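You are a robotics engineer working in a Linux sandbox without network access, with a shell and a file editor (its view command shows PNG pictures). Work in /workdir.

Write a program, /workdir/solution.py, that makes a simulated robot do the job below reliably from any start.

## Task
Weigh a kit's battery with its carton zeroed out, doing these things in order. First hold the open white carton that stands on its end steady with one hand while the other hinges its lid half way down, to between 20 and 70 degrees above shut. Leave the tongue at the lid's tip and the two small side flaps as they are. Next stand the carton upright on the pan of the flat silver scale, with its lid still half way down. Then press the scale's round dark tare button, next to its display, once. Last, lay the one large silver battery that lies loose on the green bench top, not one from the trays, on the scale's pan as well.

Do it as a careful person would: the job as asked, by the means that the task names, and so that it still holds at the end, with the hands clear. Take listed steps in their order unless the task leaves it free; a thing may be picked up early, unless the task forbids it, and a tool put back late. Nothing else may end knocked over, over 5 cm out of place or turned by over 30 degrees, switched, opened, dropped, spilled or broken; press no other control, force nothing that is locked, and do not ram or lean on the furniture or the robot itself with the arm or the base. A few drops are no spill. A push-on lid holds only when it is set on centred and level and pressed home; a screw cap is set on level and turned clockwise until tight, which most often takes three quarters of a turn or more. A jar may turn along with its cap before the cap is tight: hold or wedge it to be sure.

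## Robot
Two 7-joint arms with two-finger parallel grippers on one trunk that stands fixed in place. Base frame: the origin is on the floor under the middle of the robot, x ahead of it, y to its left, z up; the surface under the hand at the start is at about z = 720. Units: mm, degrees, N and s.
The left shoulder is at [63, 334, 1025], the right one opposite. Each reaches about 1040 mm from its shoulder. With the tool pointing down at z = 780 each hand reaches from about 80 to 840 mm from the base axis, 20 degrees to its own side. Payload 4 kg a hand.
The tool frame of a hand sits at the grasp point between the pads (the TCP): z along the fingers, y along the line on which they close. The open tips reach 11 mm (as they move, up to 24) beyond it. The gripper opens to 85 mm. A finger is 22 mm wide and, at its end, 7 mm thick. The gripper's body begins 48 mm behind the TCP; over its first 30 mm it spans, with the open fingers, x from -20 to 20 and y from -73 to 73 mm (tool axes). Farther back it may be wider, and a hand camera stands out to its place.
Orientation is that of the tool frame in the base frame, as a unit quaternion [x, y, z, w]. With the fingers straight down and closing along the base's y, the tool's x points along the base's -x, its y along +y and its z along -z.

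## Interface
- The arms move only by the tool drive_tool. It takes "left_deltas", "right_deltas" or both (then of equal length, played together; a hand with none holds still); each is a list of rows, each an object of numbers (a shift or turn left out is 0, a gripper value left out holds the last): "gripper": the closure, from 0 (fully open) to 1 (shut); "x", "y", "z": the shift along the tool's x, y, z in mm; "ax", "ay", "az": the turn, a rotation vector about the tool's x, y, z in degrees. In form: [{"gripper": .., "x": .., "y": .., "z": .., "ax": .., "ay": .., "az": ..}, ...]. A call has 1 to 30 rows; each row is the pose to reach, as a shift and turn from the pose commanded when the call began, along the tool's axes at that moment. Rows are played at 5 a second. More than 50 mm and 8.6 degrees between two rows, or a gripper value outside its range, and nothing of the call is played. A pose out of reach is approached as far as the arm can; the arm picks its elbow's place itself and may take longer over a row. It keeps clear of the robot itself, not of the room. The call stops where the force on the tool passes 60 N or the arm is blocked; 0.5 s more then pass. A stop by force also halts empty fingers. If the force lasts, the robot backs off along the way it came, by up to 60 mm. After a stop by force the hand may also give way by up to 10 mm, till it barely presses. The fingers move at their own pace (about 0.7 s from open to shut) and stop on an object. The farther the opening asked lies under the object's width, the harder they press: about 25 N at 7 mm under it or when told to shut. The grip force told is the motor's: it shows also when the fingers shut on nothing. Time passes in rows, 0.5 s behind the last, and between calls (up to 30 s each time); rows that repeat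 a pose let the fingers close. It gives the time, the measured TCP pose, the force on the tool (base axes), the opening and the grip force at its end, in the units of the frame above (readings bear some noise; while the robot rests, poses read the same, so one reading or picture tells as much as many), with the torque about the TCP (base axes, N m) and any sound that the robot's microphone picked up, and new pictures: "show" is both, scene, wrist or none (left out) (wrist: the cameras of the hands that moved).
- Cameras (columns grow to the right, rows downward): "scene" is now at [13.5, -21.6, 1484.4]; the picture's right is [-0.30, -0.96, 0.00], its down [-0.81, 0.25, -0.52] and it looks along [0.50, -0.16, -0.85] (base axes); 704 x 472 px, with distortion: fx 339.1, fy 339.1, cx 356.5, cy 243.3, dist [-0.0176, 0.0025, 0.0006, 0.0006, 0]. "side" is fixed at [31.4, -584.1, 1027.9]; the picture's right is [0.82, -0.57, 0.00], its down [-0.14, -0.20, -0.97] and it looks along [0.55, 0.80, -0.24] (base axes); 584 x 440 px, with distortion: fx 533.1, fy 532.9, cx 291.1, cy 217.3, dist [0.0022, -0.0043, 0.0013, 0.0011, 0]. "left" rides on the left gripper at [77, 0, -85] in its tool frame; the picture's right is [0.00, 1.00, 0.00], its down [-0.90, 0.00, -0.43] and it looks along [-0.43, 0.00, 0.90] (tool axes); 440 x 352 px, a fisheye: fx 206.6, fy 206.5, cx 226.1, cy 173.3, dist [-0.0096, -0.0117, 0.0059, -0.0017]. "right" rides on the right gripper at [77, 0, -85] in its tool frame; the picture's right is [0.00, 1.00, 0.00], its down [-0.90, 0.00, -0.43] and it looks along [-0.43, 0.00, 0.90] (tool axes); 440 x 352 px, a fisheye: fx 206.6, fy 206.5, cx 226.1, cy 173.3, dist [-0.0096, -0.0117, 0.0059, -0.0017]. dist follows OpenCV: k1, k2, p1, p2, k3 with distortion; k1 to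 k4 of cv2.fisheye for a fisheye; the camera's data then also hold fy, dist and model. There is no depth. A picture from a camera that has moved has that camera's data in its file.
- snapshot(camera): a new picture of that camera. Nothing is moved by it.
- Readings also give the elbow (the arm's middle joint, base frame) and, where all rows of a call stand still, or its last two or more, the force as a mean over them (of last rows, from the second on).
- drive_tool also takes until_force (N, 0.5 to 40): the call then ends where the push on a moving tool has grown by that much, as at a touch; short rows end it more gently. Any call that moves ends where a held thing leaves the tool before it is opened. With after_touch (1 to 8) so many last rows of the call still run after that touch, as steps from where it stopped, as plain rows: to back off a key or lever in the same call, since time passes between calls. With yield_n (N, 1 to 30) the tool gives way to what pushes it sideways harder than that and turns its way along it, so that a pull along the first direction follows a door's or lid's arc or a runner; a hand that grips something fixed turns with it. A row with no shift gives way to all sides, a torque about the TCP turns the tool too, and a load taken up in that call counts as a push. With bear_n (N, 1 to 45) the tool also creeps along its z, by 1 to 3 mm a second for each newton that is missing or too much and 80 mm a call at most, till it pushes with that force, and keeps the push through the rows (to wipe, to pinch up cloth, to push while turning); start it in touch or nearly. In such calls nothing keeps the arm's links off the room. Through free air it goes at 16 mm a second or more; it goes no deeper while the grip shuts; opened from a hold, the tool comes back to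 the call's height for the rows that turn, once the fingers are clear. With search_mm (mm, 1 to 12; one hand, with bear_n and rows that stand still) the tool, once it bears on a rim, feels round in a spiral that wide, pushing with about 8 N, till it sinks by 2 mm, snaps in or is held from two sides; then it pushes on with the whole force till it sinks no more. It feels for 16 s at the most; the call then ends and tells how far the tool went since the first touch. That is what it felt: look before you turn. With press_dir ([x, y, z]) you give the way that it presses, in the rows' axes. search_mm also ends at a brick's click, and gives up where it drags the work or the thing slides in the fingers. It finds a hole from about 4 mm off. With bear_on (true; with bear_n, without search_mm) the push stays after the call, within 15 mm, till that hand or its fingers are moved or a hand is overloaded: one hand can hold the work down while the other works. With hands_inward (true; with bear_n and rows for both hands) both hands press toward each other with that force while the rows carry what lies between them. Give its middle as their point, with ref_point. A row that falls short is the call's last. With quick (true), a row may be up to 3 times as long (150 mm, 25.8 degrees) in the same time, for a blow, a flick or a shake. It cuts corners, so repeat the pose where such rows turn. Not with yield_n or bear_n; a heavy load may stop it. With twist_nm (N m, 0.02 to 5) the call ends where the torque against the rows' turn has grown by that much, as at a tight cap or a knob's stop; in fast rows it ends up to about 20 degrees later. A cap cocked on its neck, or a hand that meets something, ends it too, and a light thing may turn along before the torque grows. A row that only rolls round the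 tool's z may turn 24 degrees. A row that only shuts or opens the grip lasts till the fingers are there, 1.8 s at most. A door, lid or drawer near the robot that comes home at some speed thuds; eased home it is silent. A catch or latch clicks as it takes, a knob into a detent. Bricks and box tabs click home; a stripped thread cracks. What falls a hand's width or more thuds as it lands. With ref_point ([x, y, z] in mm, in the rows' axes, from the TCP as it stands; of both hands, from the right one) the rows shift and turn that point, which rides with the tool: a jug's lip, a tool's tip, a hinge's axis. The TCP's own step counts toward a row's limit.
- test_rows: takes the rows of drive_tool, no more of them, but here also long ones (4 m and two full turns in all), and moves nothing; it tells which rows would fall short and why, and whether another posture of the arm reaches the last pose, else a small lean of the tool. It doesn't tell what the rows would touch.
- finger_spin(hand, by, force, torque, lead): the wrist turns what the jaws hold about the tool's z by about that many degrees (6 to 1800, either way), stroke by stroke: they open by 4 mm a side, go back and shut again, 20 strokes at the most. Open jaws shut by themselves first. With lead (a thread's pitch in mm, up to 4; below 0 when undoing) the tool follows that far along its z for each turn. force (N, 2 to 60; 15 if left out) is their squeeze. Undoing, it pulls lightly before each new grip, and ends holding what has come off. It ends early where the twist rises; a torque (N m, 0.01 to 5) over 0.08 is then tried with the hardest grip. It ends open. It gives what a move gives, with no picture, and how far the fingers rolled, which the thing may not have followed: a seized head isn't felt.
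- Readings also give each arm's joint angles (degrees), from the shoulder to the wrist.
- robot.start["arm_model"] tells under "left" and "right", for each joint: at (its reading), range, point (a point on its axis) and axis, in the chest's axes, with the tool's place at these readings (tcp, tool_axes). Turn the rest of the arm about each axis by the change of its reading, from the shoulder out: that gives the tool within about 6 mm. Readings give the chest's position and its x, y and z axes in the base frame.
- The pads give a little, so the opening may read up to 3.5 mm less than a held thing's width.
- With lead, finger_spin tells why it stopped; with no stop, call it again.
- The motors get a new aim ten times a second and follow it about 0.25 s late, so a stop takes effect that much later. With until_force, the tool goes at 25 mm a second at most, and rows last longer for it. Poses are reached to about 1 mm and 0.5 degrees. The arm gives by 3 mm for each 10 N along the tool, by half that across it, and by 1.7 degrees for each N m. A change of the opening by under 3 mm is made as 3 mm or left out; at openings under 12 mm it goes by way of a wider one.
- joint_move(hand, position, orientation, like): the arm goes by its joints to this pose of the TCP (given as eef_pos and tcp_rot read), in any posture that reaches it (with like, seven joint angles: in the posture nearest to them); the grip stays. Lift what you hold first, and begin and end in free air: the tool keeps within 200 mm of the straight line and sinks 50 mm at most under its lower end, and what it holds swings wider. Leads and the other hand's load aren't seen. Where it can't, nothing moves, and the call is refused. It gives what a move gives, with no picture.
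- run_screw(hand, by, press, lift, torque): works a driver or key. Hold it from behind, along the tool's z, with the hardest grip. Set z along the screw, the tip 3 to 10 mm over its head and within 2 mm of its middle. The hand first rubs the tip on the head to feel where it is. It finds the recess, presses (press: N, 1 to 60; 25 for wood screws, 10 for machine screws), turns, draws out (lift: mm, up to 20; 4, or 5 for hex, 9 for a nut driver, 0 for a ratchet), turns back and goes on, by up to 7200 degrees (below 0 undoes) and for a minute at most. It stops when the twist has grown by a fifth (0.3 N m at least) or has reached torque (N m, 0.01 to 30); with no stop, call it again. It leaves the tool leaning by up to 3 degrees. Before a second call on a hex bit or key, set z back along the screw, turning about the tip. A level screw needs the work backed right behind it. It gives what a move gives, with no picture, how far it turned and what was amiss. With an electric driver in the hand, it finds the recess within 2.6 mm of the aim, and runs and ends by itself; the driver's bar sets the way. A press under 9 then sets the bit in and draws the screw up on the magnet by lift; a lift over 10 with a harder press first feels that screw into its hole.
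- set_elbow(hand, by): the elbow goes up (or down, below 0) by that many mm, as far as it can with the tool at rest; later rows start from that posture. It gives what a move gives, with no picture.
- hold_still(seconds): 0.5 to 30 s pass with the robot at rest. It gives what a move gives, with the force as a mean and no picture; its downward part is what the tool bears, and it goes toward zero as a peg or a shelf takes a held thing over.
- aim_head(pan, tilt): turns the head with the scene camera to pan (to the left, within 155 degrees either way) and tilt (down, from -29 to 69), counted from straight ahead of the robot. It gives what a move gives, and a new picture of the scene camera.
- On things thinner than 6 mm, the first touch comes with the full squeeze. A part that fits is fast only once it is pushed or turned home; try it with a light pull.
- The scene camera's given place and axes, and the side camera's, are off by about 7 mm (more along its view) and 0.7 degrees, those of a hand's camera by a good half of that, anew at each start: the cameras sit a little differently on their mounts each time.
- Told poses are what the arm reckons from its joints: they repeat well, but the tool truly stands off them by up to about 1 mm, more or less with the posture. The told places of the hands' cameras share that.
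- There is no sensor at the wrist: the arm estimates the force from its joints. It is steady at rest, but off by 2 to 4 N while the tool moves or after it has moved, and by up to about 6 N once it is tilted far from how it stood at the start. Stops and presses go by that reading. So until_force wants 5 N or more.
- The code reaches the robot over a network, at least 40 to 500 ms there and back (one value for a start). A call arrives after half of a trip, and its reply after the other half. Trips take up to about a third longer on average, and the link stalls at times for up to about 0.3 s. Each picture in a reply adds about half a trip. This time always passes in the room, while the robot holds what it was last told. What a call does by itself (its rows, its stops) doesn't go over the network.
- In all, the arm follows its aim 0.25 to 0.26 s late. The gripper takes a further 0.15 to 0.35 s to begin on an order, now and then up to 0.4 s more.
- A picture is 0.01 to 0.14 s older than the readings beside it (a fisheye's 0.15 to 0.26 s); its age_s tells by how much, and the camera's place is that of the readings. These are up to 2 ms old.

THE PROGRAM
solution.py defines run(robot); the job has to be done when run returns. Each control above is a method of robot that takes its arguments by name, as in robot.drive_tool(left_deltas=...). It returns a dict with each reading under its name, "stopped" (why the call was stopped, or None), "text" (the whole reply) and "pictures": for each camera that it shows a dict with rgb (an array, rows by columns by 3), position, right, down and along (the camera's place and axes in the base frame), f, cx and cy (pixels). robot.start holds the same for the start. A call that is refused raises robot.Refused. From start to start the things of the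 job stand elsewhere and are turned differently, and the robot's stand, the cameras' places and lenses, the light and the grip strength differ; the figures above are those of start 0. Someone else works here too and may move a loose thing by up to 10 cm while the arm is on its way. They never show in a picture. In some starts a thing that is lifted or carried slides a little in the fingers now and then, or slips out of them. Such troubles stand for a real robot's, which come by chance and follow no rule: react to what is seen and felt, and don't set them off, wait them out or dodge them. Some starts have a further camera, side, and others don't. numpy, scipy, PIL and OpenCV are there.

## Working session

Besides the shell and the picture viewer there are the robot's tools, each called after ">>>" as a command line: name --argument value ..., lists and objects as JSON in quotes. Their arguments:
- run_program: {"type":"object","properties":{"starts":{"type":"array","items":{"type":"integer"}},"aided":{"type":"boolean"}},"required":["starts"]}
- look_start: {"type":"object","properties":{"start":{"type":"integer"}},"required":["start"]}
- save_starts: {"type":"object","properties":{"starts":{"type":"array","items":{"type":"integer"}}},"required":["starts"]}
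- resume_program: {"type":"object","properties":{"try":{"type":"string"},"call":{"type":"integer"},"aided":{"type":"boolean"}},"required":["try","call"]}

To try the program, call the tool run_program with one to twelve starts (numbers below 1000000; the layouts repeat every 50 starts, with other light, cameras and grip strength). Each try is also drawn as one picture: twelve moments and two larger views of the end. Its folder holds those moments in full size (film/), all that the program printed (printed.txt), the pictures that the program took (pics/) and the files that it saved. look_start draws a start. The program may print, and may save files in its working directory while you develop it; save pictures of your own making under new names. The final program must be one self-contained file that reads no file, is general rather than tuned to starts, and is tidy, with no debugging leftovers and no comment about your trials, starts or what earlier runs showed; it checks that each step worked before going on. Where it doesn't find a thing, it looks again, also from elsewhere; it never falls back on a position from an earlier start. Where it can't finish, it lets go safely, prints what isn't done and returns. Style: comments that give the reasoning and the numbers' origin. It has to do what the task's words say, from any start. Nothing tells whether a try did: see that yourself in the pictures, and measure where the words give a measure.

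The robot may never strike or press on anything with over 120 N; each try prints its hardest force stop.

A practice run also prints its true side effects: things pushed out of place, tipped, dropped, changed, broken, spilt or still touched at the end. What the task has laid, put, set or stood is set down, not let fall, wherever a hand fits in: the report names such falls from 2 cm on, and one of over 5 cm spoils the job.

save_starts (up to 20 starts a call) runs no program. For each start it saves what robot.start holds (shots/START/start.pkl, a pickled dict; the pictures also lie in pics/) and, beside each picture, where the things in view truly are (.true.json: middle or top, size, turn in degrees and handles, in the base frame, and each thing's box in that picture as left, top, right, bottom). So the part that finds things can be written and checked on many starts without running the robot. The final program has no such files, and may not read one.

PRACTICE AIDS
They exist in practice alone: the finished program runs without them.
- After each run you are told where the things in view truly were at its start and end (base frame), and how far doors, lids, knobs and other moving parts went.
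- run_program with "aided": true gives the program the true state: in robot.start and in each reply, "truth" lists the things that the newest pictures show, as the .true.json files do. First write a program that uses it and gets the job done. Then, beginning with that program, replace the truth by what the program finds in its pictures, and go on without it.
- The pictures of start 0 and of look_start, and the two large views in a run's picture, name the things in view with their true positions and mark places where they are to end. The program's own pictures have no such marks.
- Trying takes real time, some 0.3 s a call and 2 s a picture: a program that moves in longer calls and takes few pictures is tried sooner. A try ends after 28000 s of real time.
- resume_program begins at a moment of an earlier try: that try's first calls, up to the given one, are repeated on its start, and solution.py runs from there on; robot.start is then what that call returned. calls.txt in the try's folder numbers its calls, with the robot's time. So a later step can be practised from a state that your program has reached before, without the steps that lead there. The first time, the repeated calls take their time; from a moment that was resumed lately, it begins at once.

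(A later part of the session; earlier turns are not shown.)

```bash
        point = self.cell.world([16.0 * np.sign(pull @ self.cell.R[:, 0]), 0, CELL_H + TIP])
        plans = []
        for hand in HANDS:
            for flip in (0.0, 180.0):
                touch = Pose(point, downward(self.cell.yaw + flip))
                poses = [over(self.body.arms[hand], touch), touch.backed(30.0), touch, touch.shifted(pull * 60)]
                plans.append((hand, self.body.plan_alone(hand, poses, 0.0)))
        plans = sorted((plan for plan in plans if plan[1].cost < 100), key=lambda plan: plan[1].cost)
        hand, route = next((plan for plan in plans if self.begin(*plan, 0.0)), (None, None))
        if hand is None:
            raise Trouble("no hand has a way to the battery")
        self.cramped = False
        self.body.move(hand, [route.poses[1]])
        self.body.drive(hand, [route.poses[2].shifted(-UP * 5)], 4.0, until_force=5)
        # 6 N let the rubber tip take it along, and are above the force reading's error.
        self.body.drive(hand, [self.body.pose(hand).shifted(pull * 60)], 5.0, bear_n=6)
        self.let_go()

    def move_cell(self):
        plans = plan_cell(self.body, self.cell, self.scale, self.carton, self.field(self.cell))
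        plan = next((plan for plan in plans if self.begin(plan[1], plan[4], CELL_OPENING)), None)
        if plan is None:
            raise Trouble("no hand has a way to the battery")
        _, hand, flip, stops, _ = plan
        # Look before each stretch; at 14 mm the fingertips are just over the battery's top.
        for short, step in ((60.0, 35.0), (14.0, 15.0)):
            self.cell = self.still_there("the battery", CELL, self.cell, self.body.look(hand))
            self.body.move(hand, [cell_grasp(self.cell, flip).backed(short)], step)
        self.cell = self.still_there("the battery", CELL, self.cell, self.body.look(hand))
        grasp = cell_grasp(self.cell, flip)
        self.body.move(hand, [grasp.backed(14.0)], 10.0)
        self.body.drive(hand, [grasp], 5.0, until_force=8)
        self.cell = self.still_there("the battery", CELL, self.cell, self.body.look(hand))
        if self.body.pose(hand).p[2] > grasp.p[2] + 3:
            self.cramped = True
            raise Trouble("a finger met something beside the battery")
        width = self.body.grip(hand, CELL_W - SQUEEZE)
        if not -3.5 < width - CELL_W < 2.5:
            self.body.grip(hand, CELL_OPENING)
            raise Trouble(f"the fingers did not close on the battery (opening {width:.0f} mm)")
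        tool = self.body.pose(hand)
        # The pads have centred and squared it; along its length it lies where it was seen.
        held = spot(grasp.p + tool.R[:, 0] * tool.R[:, 0].dot(self.cell.p - grasp.p), self.cell.yaw)
        self.load = Load(hand, tool, held.at_height(self.cell.p[2]), CELL_W + 14.0)
        for stop in stops:
            self.body.drive(hand, [self.load.tool_for(stop)], 18.0, 5.0)
            self.check_cell_held()
        self.cell = resting(self.scale, stops[-1])
        self.set_down(self.cell)
        back, up = way_out(self.body.arms[hand], self.body.pose(hand))
        self.body.move(hand, [back], 15.0)
        self.cell = fit(CELL, self.cell, [self.body.look(hand)], 2.0).pose
        self.body.move(hand, [up])

    def check_cell_held(self):
        hand = self.load.hand
        tool = self.body.pose(hand)
        self.cell = self.load.thing_for(tool)
        if self.body.opening(hand) < CELL_W - 3.5:
            self.cell, self.load = resting(self.scale, self.cell), None
            raise Trouble("the battery slipped out of the fingers")
        seen = in_fingers(CELL, self.cell, tool, self.body.look(hand))
        # With an end that hangs within 5 mm of the pan's height it could catch the scale's rim.
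        if seen.pose.world(CELL_FOOT)[:, 2].min() < PAN_Z + 5 and off_scale(self.scale, self.cell.p) > 0:
            self.load = self.load._replace(tool=tool, thing=seen.pose)
            raise Trouble("the battery has slid in the fingers")

    def lay_cell(self):
        for _ in range(4):
            self.look_round(with_cell=True)
            if inside_pan(self.scale, self.cell.world(CELL_FOOT[:4])) > 0:
                return self.check_carton()
            # The open fingers stand 40 mm out to each side of the battery's middle.
            reach = self.cell.world(rectangle((0, 0), (14, 40), 0) + list(CELL_FOOT[:4]))
            if self.cramped or off_scale(self.scale, reach).min() < 0 < off_scale(self.scale, self.cell.p):
                self.drag_cell()
            else:
                self.move_cell()
        raise Trouble("the battery does not lie on the pan")

    def attempt(self, step, tries):
        """Run a step till it has worked; after a trouble let go and begin it anew."""
        for self.troubles in range(tries):
            try:
                step()
                return True
            except Trouble as trouble:
                print(f"Trouble: {trouble}.")
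            try:
                self.let_go()
            except Trouble as trouble:
                print(f"Trouble in letting go: {trouble}.")
        return False


def run(robot):
    job = Job(robot)
    steps = [("get the hands and cameras ready", job.get_ready, 2),
             ("hinge the carton's lid half way down", job.fold_lid, 6),
             ("stand the carton on the pan", job.stand_carton, 5),
             ("press the tare button", job.tare, 4),
             ("lay the battery on the pan", job.lay_cell, 10)]
    for number, (_, step, tries) in enumerate(steps):
        if not job.attempt(step, tries):
            print("Not done: " + "; ".join(name for name, _, _ in steps[number:]) + ".")
            return
    print(f"Done: the carton stands on the pan with its lid at about {job.lid:.0f} degrees, "
          "the scale is tared and the battery lies on the pan.")
E
cat > dev/wrap.py <<'E'


# ---- dev instrumentation
import pickle, traceback, builtins
LOG=[]; SHOTS=[]; TRUTH={}; NOW=[0]
def log(*a): LOG.append('%5.0f '%NOW[0]+' '.join(map(str,a)))
def print(*a): log('PRINT',*a); builtins.print(str(a[0])[:150])
def _f(p): return '(%.0f %.0f %.0f y%.0f t%.0f)'%(*p.p,p.yaw,p.tilt) if p is not None else 'None'
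def _t():
    o=[]
    for k,n in (('bar-marked carton','C'),('large battery','B'),('packing scale','S')):
        if k in TRUTH:
            t=TRUTH[k]; c=np.array(t['centre'],float)
            if n=='B': c=c-heading(t['yaw'])*16
            o.append('%s(%.0f %.0f %.0f y%.0f t%.0f)'%(n,c[0],c[1],t['foot_top_z'][0],t['yaw']+90*(n=='S'),t['tilt']))
    if 'bar-marked carton lid' in TRUTH: o.append('lid %.0f'%TRUTH['bar-marked carton lid']['now'])
    return ' '.join(o)
_call=Body.call
def call(self,control,**kw):
    import sys
    try: r=_call(self,control,**kw)
    except Refusal as e: log('REFUSED',e); raise
    NOW[0]=r.get('time_s',NOW[0])
    for t in r.get('truth') or []: TRUTH[t['name']]=t
    if r.get('stopped') or r.get('heard'): log('   stop',str(r.get('stopped'))[:90],r.get('heard'))
    if control=='snapshot':
        q=dict(r['pictures'][kw['camera']]); q['rgb']=cv2.imencode('.png',np.asarray(q['rgb']))[1]
        fr=sys._getframe(2)
        SHOTS.append(dict(tag=fr.f_code.co_name,cam=kw['camera'],pic=q,truth=dict(TRUTH),mount={h:m.copy() for h,m in self.mount.items()},t=NOW[0],state={k:v for k,v in self.state.items() if k not in('pictures','truth','text','arm_model')}))
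    return r
Body.call=call
def _wrap(name,show):
    f=globals()[name]
    def g(*a,**k):
        r=f(*a,**k); log(name,show(r,*a)); return r
    globals()[name]=g
_wrap('mount_error',lambda r,*a:r.round(1))
for _n in('find_scale','find_carton','find_cell'): _wrap(_n,lambda r,*a:f'#{len(SHOTS)-1} '+_f(r)+' '+_t())
_wrap('in_fingers',lambda r,sh,ex,*a:f'#{len(SHOTS)-1} '+_f(r.pose)+' %.2f exp '%r.score+_f(ex)+' '+_t())
_wrap('lid_angle',lambda r,*a:f'#{len(SHOTS)-1} {r} '+_t())
_wrap('plan_holds',lambda r,*a:[(round(p[0]),*p[1],round(p[2].cost)) for p in r[:3]])
_wrap('plan_stand',lambda r,*a:' '.join(map(_f,r)))
_wrap('plan_press',lambda r,*a:[(round(p[0]),p[1],p[2]) for p in r[:2]])
_wrap('plan_cell',lambda r,*a:[(round(p[0]),p[1],p[2],round(p[4].cost)) for p in r]+list(map(_f,r[0][3] if r else [])))
_st=Job.still_there
def st(self,name,shape,pose,view):
    f=fit(shape,pose,[view],4.0); log('still',f'#{len(SHOTS)-1}',name[4:],_f(f.pose),'%.2f was'%f.score,_f(pose),_t()); return _st(self,name,shape,pose,view)
Job.still_there=st
for _n in('regrip_carton','drag_cell','let_go','set_down'):
    def _mk(n,f):
        def g(self,*a):
            log('>',n); r=f(self,*a); log('<',n,_t()); return r
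        return g
    setattr(Job,_n,_mk(_n,getattr(Job,_n)))
_run=run
def run(robot):
    try: _run(robot)
    finally:
        log('END',_t()); pickle.dump(SHOTS,open('shots.pkl','wb')); open('log.txt','w').write('\n'.join(LOG)+'\n')
E
cat > mk.sh <<'E'
#!/bin/sh
cd /workdir
cat src/a_head.py src/b_arm.py src/c_view.py src/d_find.py src/e_plan.py src/f_job.py > solution.py
for f in "$@"; do cat dev/$f.py >> solution.py; done
python -c "exec(open('solution.py').read())"
E
chmod +x mk.sh; ./mk.sh wrap; python -m pyflakes solution.py 2>&1 | head
cat > dev/t.py <<'E'
exec(open('dev/load.py').read())
O=[]
for n in range(0,30,2):
    b=body_of(n); b.state=b.robot.start
    for h in HANDS: O.append(mount_error(View(b.robot.start['pictures'][h],np.zeros((0,4))),b.pose(h)))
O=np.array(O); print((np.abs(O).sum(1)==0).sum(),O.mean(0),O.std(0))
for L in LOOKOUTS+[PARK]: print([round(b.plan(h,[L[h]],85).cost) for h in HANDS])
for r in sorted(glob.glob('runs/008_*'))[::2]:
    for tag in ('survey','end'):
        n,V,T,e=survey_of(r,tag)
        if not V: continue
        t=time.time(); s=find_scale(V,None); c=find_carton(V,s,t_carton(T),t_lid(T)); k=find_cell(V,s,None)
        print(n,tag,err(s,t_scale(T)),c and err(c,t_carton(T)),k and err(k,t_cell(T)),round(time.time()-t,1))
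E
python dev/t.py
```

```text
python3.13: No module named pyflakes
0 [-1.3  0.6  1. ] [2.3 2.1 3.3]
[3, 3]
[2, 2]
[15, 14]
[10, 9]
10 survey [-4.3  0.   0.  -0.3] [-4.  -2.6  0.  -1.3] [-1.9  0.8  0.   1.5] 8.1
10 end [-3.9  0.3  0.   0. ] [-5.6 -1.9  0.   0.6] [-7.2 -5.1  0.  -1.5] 9.7
12 survey [ 2.7 -3.2  0.  -0.8] [ 0.5 -3.5  0.  -3.2] [ 2.9 -3.   0.   0.3] 5.0
12 end [ 1.9 -2.9  0.  -0.3] [ 1.2 -2.9  0.   1.2] [-0.5 -5.2  0.  -0.8] 9.8
15 survey [ 2.8 -2.   0.  -0.2] [-1.2 -0.7  0.  -2.4] [-0.5 -2.6  0.  -0.5] 4.2
15 end [ 3.3 -1.6  0.   0.5] [-0.6 -0.1  0.  -0.7] None 9.2
17 survey [ 7.8 -0.   0.   0.4] [ 2.1 -1.2  0.   2.7] [ 2.9 -1.7  0.   0.2] 6.4
17 end [6.3 0.7 0.  0.5] [ 6.5 -1.5  0.   0.4] [ 4.  -1.5  0.   0.9] 3.7
2 survey [ 0.2  3.   0.  -0.7] [-0.4  0.3  0.  -0.2] [ 2.  -1.   0.   0.6] 16.9
2 end [-1.7  2.   0.  -0.3] [-3.   0.7  0.  -1.2] [ 1.2 -1.4  0.   0. ] 3.7
8 survey [-0.2 -4.4  0.  -0.4] [-1.2 -1.7  0.  -2.3] [-1.6 -2.7  0.   0.5] 7.0
8 end [-0.1 -3.5  0.   0.2] [-3.3 -4.2  0.  -2.9] None 11.3
```

```bash
cd /workdir; ls; wc -l src/* dev/*.py; cat mk.sh; cat src/a_head.py src/b_arm.py
```

```text
dev
mk.sh
pics
runs
shots
solution.py
src
start0
   136 src/a_head.py
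   317 src/b_arm.py
   104 src/c_view.py
   367 src/d_find.py
   324 src/e_plan.py
   378 src/f_job.py
    50 dev/base.py
    21 dev/cam.py
    27 dev/e1.py
    29 dev/e2.py
   119 dev/f_job_aided.py
    24 dev/k1.py
    25 dev/kin.py
    14 dev/kin0.py
    48 dev/load.py
    13 dev/mont.py
    27 dev/plan_test.py
    11 dev/plan_test2.py
     4 dev/show.py
     1 dev/start_const.py
    16 dev/summ.py
    16 dev/summ2.py
    13 dev/t.py
    15 dev/t_close.py
    17 dev/util.py
    59 dev/wrap.py
  2175 total
#!/bin/sh
cd /workdir
cat src/a_head.py src/b_arm.py src/c_view.py src/d_find.py src/e_plan.py src/f_job.py > solution.py
for f in "$@"; do cat dev/$f.py >> solution.py; done
python -c "exec(open('solution.py').read())"
"""Weigh a kit's battery with its carton zeroed out.

One hand grips the carton's body from its narrow side, the shut fingers of the other
push the lid half way down, and the first hand stands the carton on the pan. Then one
hand presses the tare button and lays the battery beside the carton. Things are found
by fitting their outlines to the pictures, and are looked at again just before they are
touched. Units are mm, degrees and N, in the base frame unless said otherwise.
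"""
import math
from typing import NamedTuple

import cv2
import numpy as np
from scipy import ndimage
from scipy.spatial.transform import Rotation, Slerp

HANDS = ("left", "right")
UP = np.array([0.0, 0.0, 1.0])
BENCH_Z = 720.0          # from the robot's description; descents onto it are force-guarded

# Sizes of the things, as measured on them.
CARTON_W, CARTON_D, CARTON_H = 62.0, 22.0, 98.0
LID_LENGTH, TONGUE_LENGTH = 21.0, 12.0       # the tongue carries on in the lid's plane
LID_OPEN = 118.0         # the open lid leans back by this much from shut
FLAP_LENGTH, FLAP_LEAN = 13.0, 10.0
SCALE_L, SCALE_W, SCALE_H, SCALE_CORNER = 220.0, 170.0, 18.0, 18.0
# Places on the scale from its middle: x points away from the display, y to the left.
PAN_MIDDLE, PAN_HALF = np.array([18.0, 0.0]), np.array([70.0, 73.0])
BUTTON_AT, BUTTON_RADIUS, BUTTON_RISE = np.array([-86.0, -55.0]), 9.0, 3.0
DISPLAY_AT, DISPLAY_HALF = np.array([-86.0, 0.0]), np.array([12.0, 30.0])
CELL_L, CELL_W, CELL_H = 62.0, 29.0, 9.0     # the battery's body
CELL_TAPE = 6.0          # yellow tape covers this much of one end
CELL_LEAD = 32.0         # wire and plug stand out this far from the taped end
PAN_Z = BENCH_Z + SCALE_H

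TIP = 24.0               # nearly shut fingertips reach this far beyond the TCP
FULL_OPENING = 85.0


class Trouble(Exception):
    """A step did not work; the message says what was seen or felt."""


# --------------------------------------------------------------------------- geometry

class Pose(NamedTuple):
    """The pose of a tool or a thing: its place, and a matrix whose columns are its x, y and z."""
    p: np.ndarray
    R: np.ndarray

    def shifted(self, by):
        return Pose(self.p + by, self.R)

    def backed(self, mm):
        return Pose(self.p - mm * self.R[:, 2], self.R)

    def at_height(self, z):
        return Pose(np.array([self.p[0], self.p[1], z]), self.R)

    def world(self, points):
        return np.asarray(points, float) @ self.R.T + self.p

    def local(self, points):
        return (np.asarray(points, float) - self.p) @ self.R

    def turned(self, angle):
        return Pose(self.p, Rotation.from_euler("z", angle, degrees=True).as_matrix() @ self.R)

    @property
    def yaw(self):
        return math.degrees(math.atan2(self.R[1, 0] - self.R[0, 1], self.R[0, 0] + self.R[1, 1]))

    @property
    def tilt(self):
        return math.degrees(math.acos(min(1.0, self.R[2, 2])))


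def spot(p, yaw):
    """The pose of an upright thing: the middle of its underside, and the heading of its x."""
    return Pose(np.array(p, float), np.eye(3)).turned(yaw)


def unit(v):
    v = np.asarray(v, float)
    return v / (np.linalg.norm(v, axis=-1, keepdims=True) + 1e-12)


def cos(angle):
    return np.cos(np.radians(angle))


def sin(angle):
    return np.sin(np.radians(angle))


def heading(angle):
    return np.stack([cos(angle), sin(angle), 0.0 * angle], axis=-1)


def wrap(angle):
    return (angle + 180.0) % 360.0 - 180.0


def tool_axes(z, x):
    """Axes with the fingers along z and the camera's side as near to x as can be."""
    z = unit(z)
    x = unit(x - z * np.dot(x, z))
    return np.column_stack([x, np.cross(z, x), z])


def aimed(azimuth, pitch):
    """Fingers pointing along azimuth and down by pitch, closing level, camera on top."""
    ahead = heading(azimuth)
    return tool_axes(ahead * cos(pitch) - UP * sin(pitch), ahead * sin(pitch) + UP * cos(pitch))


def downward(camera_side):
    """Fingers straight down, with the camera on the side that this heading points to."""
    return aimed(camera_side, 90.0)


def turn_between(a, b):
    return math.degrees(Rotation.from_matrix(a.R.T @ b.R).magnitude())


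def in_steps(poses, step, turn):
    """The straight way through the poses, cut into steps of at most so many mm and degrees."""
    out = [poses[0]]
    for a, b in zip(poses, poses[1:]):
        count = max(1, math.ceil(max(np.linalg.norm(b.p - a.p) / step, turn_between(a, b) / turn)))
        shares = np.arange(1, count + 1) / count
        turns = Slerp([0, 1], Rotation.from_matrix([a.R, b.R]))(shares).as_matrix()
        out += [Pose(a.p + (b.p - a.p) * s, R) for s, R in zip(shares, turns)]
    return out


# --------------------------------------------------------------------------- the arms

def hand_balls(opening):
    """Balls (x, y, z, radius in the tool frame) that cover the gripper, camera and wrist."""
    half = opening / 2
    balls = [(0, 0, -70, 26), (-5, 0, -105, 43), (0, 0, -140, 44), (85, 0, -100, 26)]
    balls += [(0, 0, z, 47) for z in (-185, -230, -270, -310)]
    for side in (1, -1):
        balls += [(0, side * (half + 5), 11, 12), (0, side * (half + 7), -10, 14),
                  (0, side * (half + 16), -35, 18), (0, side * (46 + half / 6), -62, 20),
                  (55, side * 28, -158, 22)]
    return np.array(balls, float)


def placed(balls, pose):
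    return np.column_stack([balls[:, :3] @ pose.R.T + pose.p, balls[:, 3]])


def rod(a, b, radius, count):
    """Balls along the line from a to b; a and b may be stacks of points."""
    shares = np.linspace(0, 1, count)[:, None]
    centres = np.asarray(a)[..., None, :] * (1 - shares) + np.asarray(b)[..., None, :] * shares
    return np.concatenate([centres, np.full(centres.shape[:-1] + (1,), radius)], axis=-1)


def gap(a, b):
    """The least distance between two sets of balls; a may be a stack of sets."""
    apart = np.linalg.norm(a[..., :, None, :3] - b[:, :3], axis=-1)
    return (apart - a[..., :, None, 3] - b[:, 3]).min(axis=(-1, -2))


# The post that carries the head, as the hand cameras show it.
MAST = rod([-35.0, 0.0, BENCH_Z], [-35.0, 0.0, 1500.0], 40.0, 16)


class Arm:
    """An arm as a ball shoulder, a hinge elbow and a ball wrist.

    The real joints are offset by some 6 mm, which changes the angles by 2 to 3 degrees:
    good enough to choose postures that stay well inside the joints' ranges.
    """

    def __init__(self, start, hand):
        model = start["arm_model"][hand]
        turn, shift, points, axes = np.eye(3), np.zeros(3), [], []
        for angle, point, axis in zip(model["at"], model["point"], model["axis"]):
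            # Turn every joint back to zero, where the arm stands straight up.
            points.append(turn @ point + shift)
            axes.append(turn @ unit(axis))
            back = Rotation.from_rotvec(-angle * unit(axis), degrees=True).as_matrix()
            shift = turn @ (point - back @ point) + shift
            turn = turn @ back
        self.signs = np.round(np.sum(axes, axis=1))
        self.ranges = np.array(model["range"], float)
        self.shoulder = points[1] + start["chest position"]
        self.upper = points[3][2] - points[1][2]
        self.fore = points[5][2] - points[3][2]
        self.hand = (turn @ model["tcp"] + shift)[2] - points[5][2]
        self.tool_at_zero = np.round(turn @ np.array(model["tool_axes"]).T)

    def postures(self, pose):
        """All sets of joint angles for a pose, with the elbow swung round in 4 degree steps."""
        wrist = pose.p - pose.R[:, 2] * self.hand
        span = np.linalg.norm(wrist - self.shoulder)
        if not self.upper - self.fore + 20 < span < self.upper + self.fore - 10:
            return np.zeros((0, 7))
        line = (wrist - self.shoulder) / span
        along = (span ** 2 + self.upper ** 2 - self.fore ** 2) / (2 * span)
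        high = unit(UP - line * line[2] + 1e-6)
        swing = np.arange(0, 360, 4)[:, None]
        out = cos(swing) * high + sin(swing) * np.cross(line, high)
        elbow = self.shoulder + along * line + math.sqrt(self.upper ** 2 - along ** 2) * out
        upper, fore = unit(elbow - self.shoulder), unit(wrist - elbow)
        hinge = unit(np.cross(upper, fore))
        at_shoulder = np.stack([np.cross(hinge, upper), hinge, upper], axis=2)
        at_wrist = np.stack([np.cross(hinge, fore), hinge, fore], axis=1) @ pose.R @ self.tool_at_zero.T
        bend = np.arccos(np.sum(upper * fore, axis=1))[:, None]

        def ball_joint(m, s):
            return np.column_stack([np.arctan2(s * m[:, 1, 2], s * m[:, 0, 2]),
                                    s * np.arccos(np.clip(m[:, 2, 2], -1, 1)),
                                    np.arctan2(s * m[:, 2, 1], -s * m[:, 2, 0])])

        return self.signs * np.degrees(np.vstack([
            np.hstack([ball_joint(at_shoulder, i), bend, ball_joint(at_wrist, j)])
            for i in (1, -1) for j in (1, -1)]))

    def chain(self, angles):
        """Elbow, wrist and TCP for each row of joint angles."""
        angles = np.atleast_2d(angles) * self.signs
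        upper = Rotation.from_euler("ZYZ", angles[:, :3], degrees=True)
        fore = upper * Rotation.from_euler("YZ", angles[:, 3:5], degrees=True)
        hand = fore * Rotation.from_euler("YZ", angles[:, 5:], degrees=True)
        elbow = self.shoulder + upper.apply(UP * self.upper)
        wrist = elbow + fore.apply(UP * self.fore)
        return elbow, wrist, wrist + hand.apply(UP * self.hand)

    def link_balls(self, angles):
        elbow, wrist, _ = self.chain(angles)
        shoulder = np.broadcast_to(self.shoulder, elbow.shape)
        return np.concatenate([rod(shoulder, elbow, 52.0, 7), rod(elbow, wrist, 50.0, 6)], axis=1)

    def balls(self, angles, pose, opening):
        foot = np.array([*self.shoulder[:2], BENCH_Z])
        return np.vstack([rod(foot, self.shoulder, 52.0, 6), self.link_balls(angles)[0],
                          placed(hand_balls(opening), pose)])

    def margin(self, angles):
        return np.minimum(angles - self.ranges[:, 0], self.ranges[:, 1] - angles).min(axis=-1)

    def follow(self, angles, poses):
        """Joint angles (pose, posture, joint) along a way, moving as little as the robot does."""
        trail = []
        for pose in poses:
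            options = self.postures(pose)
            if len(options) == 0:
                return None
            change = wrap(options[None] - angles[:, None])
            nearest = (change ** 2).sum(axis=2).argmin(axis=1)
            angles = angles + change[np.arange(len(angles)), nearest]
            trail.append(angles)
        return np.array(trail)


def shortfall(have, want, none):
    """A cost that is 0 while there is as much as wanted and grows to 100 where it is used up."""
    return 100.0 * np.maximum(0.0, (want - have) / (want - none)) ** 2


class Route(NamedTuple):
    """A planned way: its cost (100 and more is not fit to run) and its joint angles."""
    cost: float
    poses: list
    trail: np.ndarray


NO_ROUTE = Route(math.inf, [], np.zeros((0, 7)))
ARM_FLOOR = BENCH_Z + 125.0      # the tallest things on the bench end below this


def plan_route(arm, poses, now, others, opening, keep_posture=False):
    """The best posture in which to run through the poses, clear of the balls in others."""
    steps = in_steps(poses, 45.0, 12.0)
    if keep_posture:
        starts = np.array([now], float)
    else:
        starts = arm.postures(steps[0])[::2]
        starts = starts[arm.margin(starts) > 10]
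        if len(starts):
            starts = starts[arm.chain(starts)[0][:, 2] > ARM_FLOOR + 70]
    trail = arm.follow(starts, steps) if len(starts) else None
    if trail is None:
        return NO_ROUTE
    others = np.vstack([others, MAST])
    links = arm.link_balls(trail.reshape(-1, 7))
    lowest = (links[..., 2] - links[..., 3]).min(axis=1)
    cost = (shortfall(arm.margin(trail), 35.0, 6.0)
            + shortfall(lowest, ARM_FLOOR + 25, ARM_FLOOR - 15).reshape(trail.shape[:2])
            + shortfall(links[:, 6, 2], ARM_FLOOR + 220, ARM_FLOOR).reshape(trail.shape[:2])
            + shortfall(gap(links, others), 90.0, 15.0).reshape(trail.shape[:2])).max(axis=0)
    # A joint that must race between two steps marks a singular posture.
    if len(trail) > 1:
        cost += shortfall(-np.abs(np.diff(trail, axis=0)).max(axis=(0, 2)), -22.0, -50.0)
    if not keep_posture:
        # The arm gets there by its joints: prefer a short swing that keeps the elbow high.
        swing = now + np.linspace(0, 1, 7)[:, None, None] * (starts - now)
        dip = np.min([p[:, 2] for p in arm.chain(swing.reshape(-1, 7))], axis=0)
        cost += 0.5 * shortfall(dip.reshape(7, -1).min(axis=0), ARM_FLOOR + 90, ARM_FLOOR)
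        cost += 0.03 * np.linalg.norm(starts - now, axis=1)
    hands = np.array([placed(hand_balls(opening), pose) for pose in steps])
    best = int(np.argmin(cost))
    return Route(float(cost[best] + shortfall(gap(hands, others).min(), 25.0, -5.0)), poses, trail[:, best])


def lookout(hand, x, y, z):
    """Fingers down but leaning in from the hand's own side, so that its camera sees the middle."""
    inward = -1.0 if hand == "left" else 1.0
    return Pose(np.array([x, y, z], float), tool_axes([0, 0.4 * inward, -1], -heading(0)))


# Pairs of places from which the hands look at the bench: over all things, and out of the
# head camera's view of the work. The later ones see behind what hides things from the first.
LOOKOUTS = [{"left": lookout("left", x, left, z), "right": lookout("right", x, right, z)}
            for x, left, right, z in ((400, 330, -230, 1000), (540, 280, -170, 1010), (300, 260, -280, 1030))]
# While one hand works alone the other stands out to its side, beyond all that is to be reached.
PARK = {"left": lookout("left", 360, 540, 1030), "right": lookout("right", 360, -520, 1030)}


class Refusal(Trouble):
    """The robot would not do a move, and nothing has moved."""


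class Body:
    """The robot's controls, with its newest readings."""

    def __init__(self, robot):
        self.robot = robot
        self.state = robot.start
        self.arms = {hand: Arm(robot.start, hand) for hand in HANDS}
        self.mount = {hand: np.zeros(3) for hand in HANDS}       # each camera's error, tool axes
        self.parked = {}
        for hand, arm in self.arms.items():
            angles = plan_route(arm, [PARK[hand]], self.angles(hand), MAST, FULL_OPENING).trail[0]
            self.parked[hand] = arm.balls(angles, PARK[hand], FULL_OPENING)

    def call(self, control, **arguments):
        try:
            reply = getattr(self.robot, control)(**arguments)
        except self.robot.Refused as refusal:
            raise Refusal(f"{control} was refused: {refusal}") from None
        if "left_eef_pos" in reply:
            self.state = reply
        return reply

    def pose(self, hand):
        return Pose(np.array(self.state[hand + "_eef_pos"], float),
                    Rotation.from_quat(self.state[hand + "_tcp_rot"]).as_matrix())

    def angles(self, hand):
        return np.array(self.state[hand + "_joint angles"], float)

    def opening(self, hand):
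        return float(self.state[hand + "_opening"])

    def balls(self, hand):
        return self.arms[hand].balls(self.angles(hand), self.pose(hand), self.opening(hand))

    def plan(self, hand, poses, opening, keep_posture=False):
        return plan_route(self.arms[hand], poses, self.angles(hand), self.balls(other(hand)),
                          opening, keep_posture)

    def plan_alone(self, hand, poses, opening):
        """A route for a hand once the other is parked."""
        return plan_route(self.arms[hand], poses, self.angles(hand), self.parked[other(hand)], opening)

    def rows(self, hand, steps):
        here = self.pose(hand)
        rows = []
        for pose in steps:
            shift = here.R.T @ (pose.p - here.p)
            turn = Rotation.from_matrix(here.R.T @ pose.R).as_rotvec(degrees=True)
            rows.append(dict(zip(("x", "y", "z", "ax", "ay", "az"), map(float, (*shift, *turn)))))
        return rows

    def drive(self, hand, poses, step=35.0, turn=6.0, **guards):
        """Move straight through the poses; gives why the robot stopped early, or None."""
        steps = in_steps([self.pose(hand), *poses], step, turn)[1:]
        steps.append(steps[-1])              # a repeated row lets the arm settle
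        for first in range(0, len(steps), 28):
            rows = {hand + "_deltas": self.rows(hand, steps[first:first + 28])}
            # A row out of reach would be approached off the line, so ask beforehand.
            answer = self.call("test_rows", **rows)["text"]
            if "every row is in reach" not in answer:
                raise Refusal(f"the {hand} hand cannot go that way: {answer}")
            stopped = self.call("drive_tool", **rows, **guards)["stopped"]
            if stopped:
                return stopped
        return None

    def move(self, hand, poses, step=35.0, turn=6.0):
        """Like drive, for ways on which nothing should be met."""
        stopped = self.drive(hand, poses, step, turn)
        if stopped:
            raise Trouble(f"the {hand} hand was stopped: {stopped}")

    def swing(self, hand, route):
        """Go by the joints to the first pose of a route, in the posture planned for it."""
        if route.cost == math.inf:
            raise Refusal(f"the {hand} arm has no posture for that place")
        first = route.poses[0]
        stopped = self.call("joint_move", hand=hand, position=first.p.tolist(),
                            orientation=Rotation.from_matrix(first.R).as_quat().tolist(),
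                            like=route.trail[0].tolist())["stopped"]
        if stopped:
            raise Trouble(f"the {hand} arm was stopped: {stopped}")

    def enter(self, hand, route):
        """Swing to a route's start; in two halves if the robot finds one swing too wide."""
        try:
            self.swing(hand, route)
        except Refusal:
            if route.cost == math.inf:
                raise
            way = in_steps([self.pose(hand), route.poses[0]], 20.0, 5.0)
            halfway = way[len(way) // 2]
            halfway = halfway.shifted(heading(0) * max(0.0, 430.0 - halfway.p[0]) + UP * 30.0)
            self.swing(hand, self.plan(hand, [halfway], self.opening(hand)))
            self.swing(hand, route)

    def send(self, hand, pose):
        """From one place high over the bench to another: straight, if the posture allows it."""
        here = self.pose(hand)
        if np.linalg.norm(here.p - pose.p) < 5 and turn_between(here, pose) < 3:
            return
        if self.plan(hand, [here, pose], FULL_OPENING, keep_posture=True).cost < 40:
            try:
                return self.move(hand, [pose], 45.0, 8.0)
            except Refusal:
                pass
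        self.enter(hand, self.plan(hand, [pose], FULL_OPENING))

    def grip(self, hand, opening):
        row = {"gripper": float(np.clip(1 - opening / FULL_OPENING, 0, 1))}
        self.call("drive_tool", **{hand + "_deltas": [row, row]})
        return self.opening(hand)

    def look(self, camera):
        picture = self.call("snapshot", camera=camera)["pictures"][camera]
        if camera in HANDS:
            picture = {**picture, "position": picture["position"] + self.pose(camera).R @ self.mount[camera]}
        return View(picture, np.vstack([self.balls(hand) for hand in HANDS]))


def other(hand):
    return HANDS[1 - HANDS.index(hand)]
```

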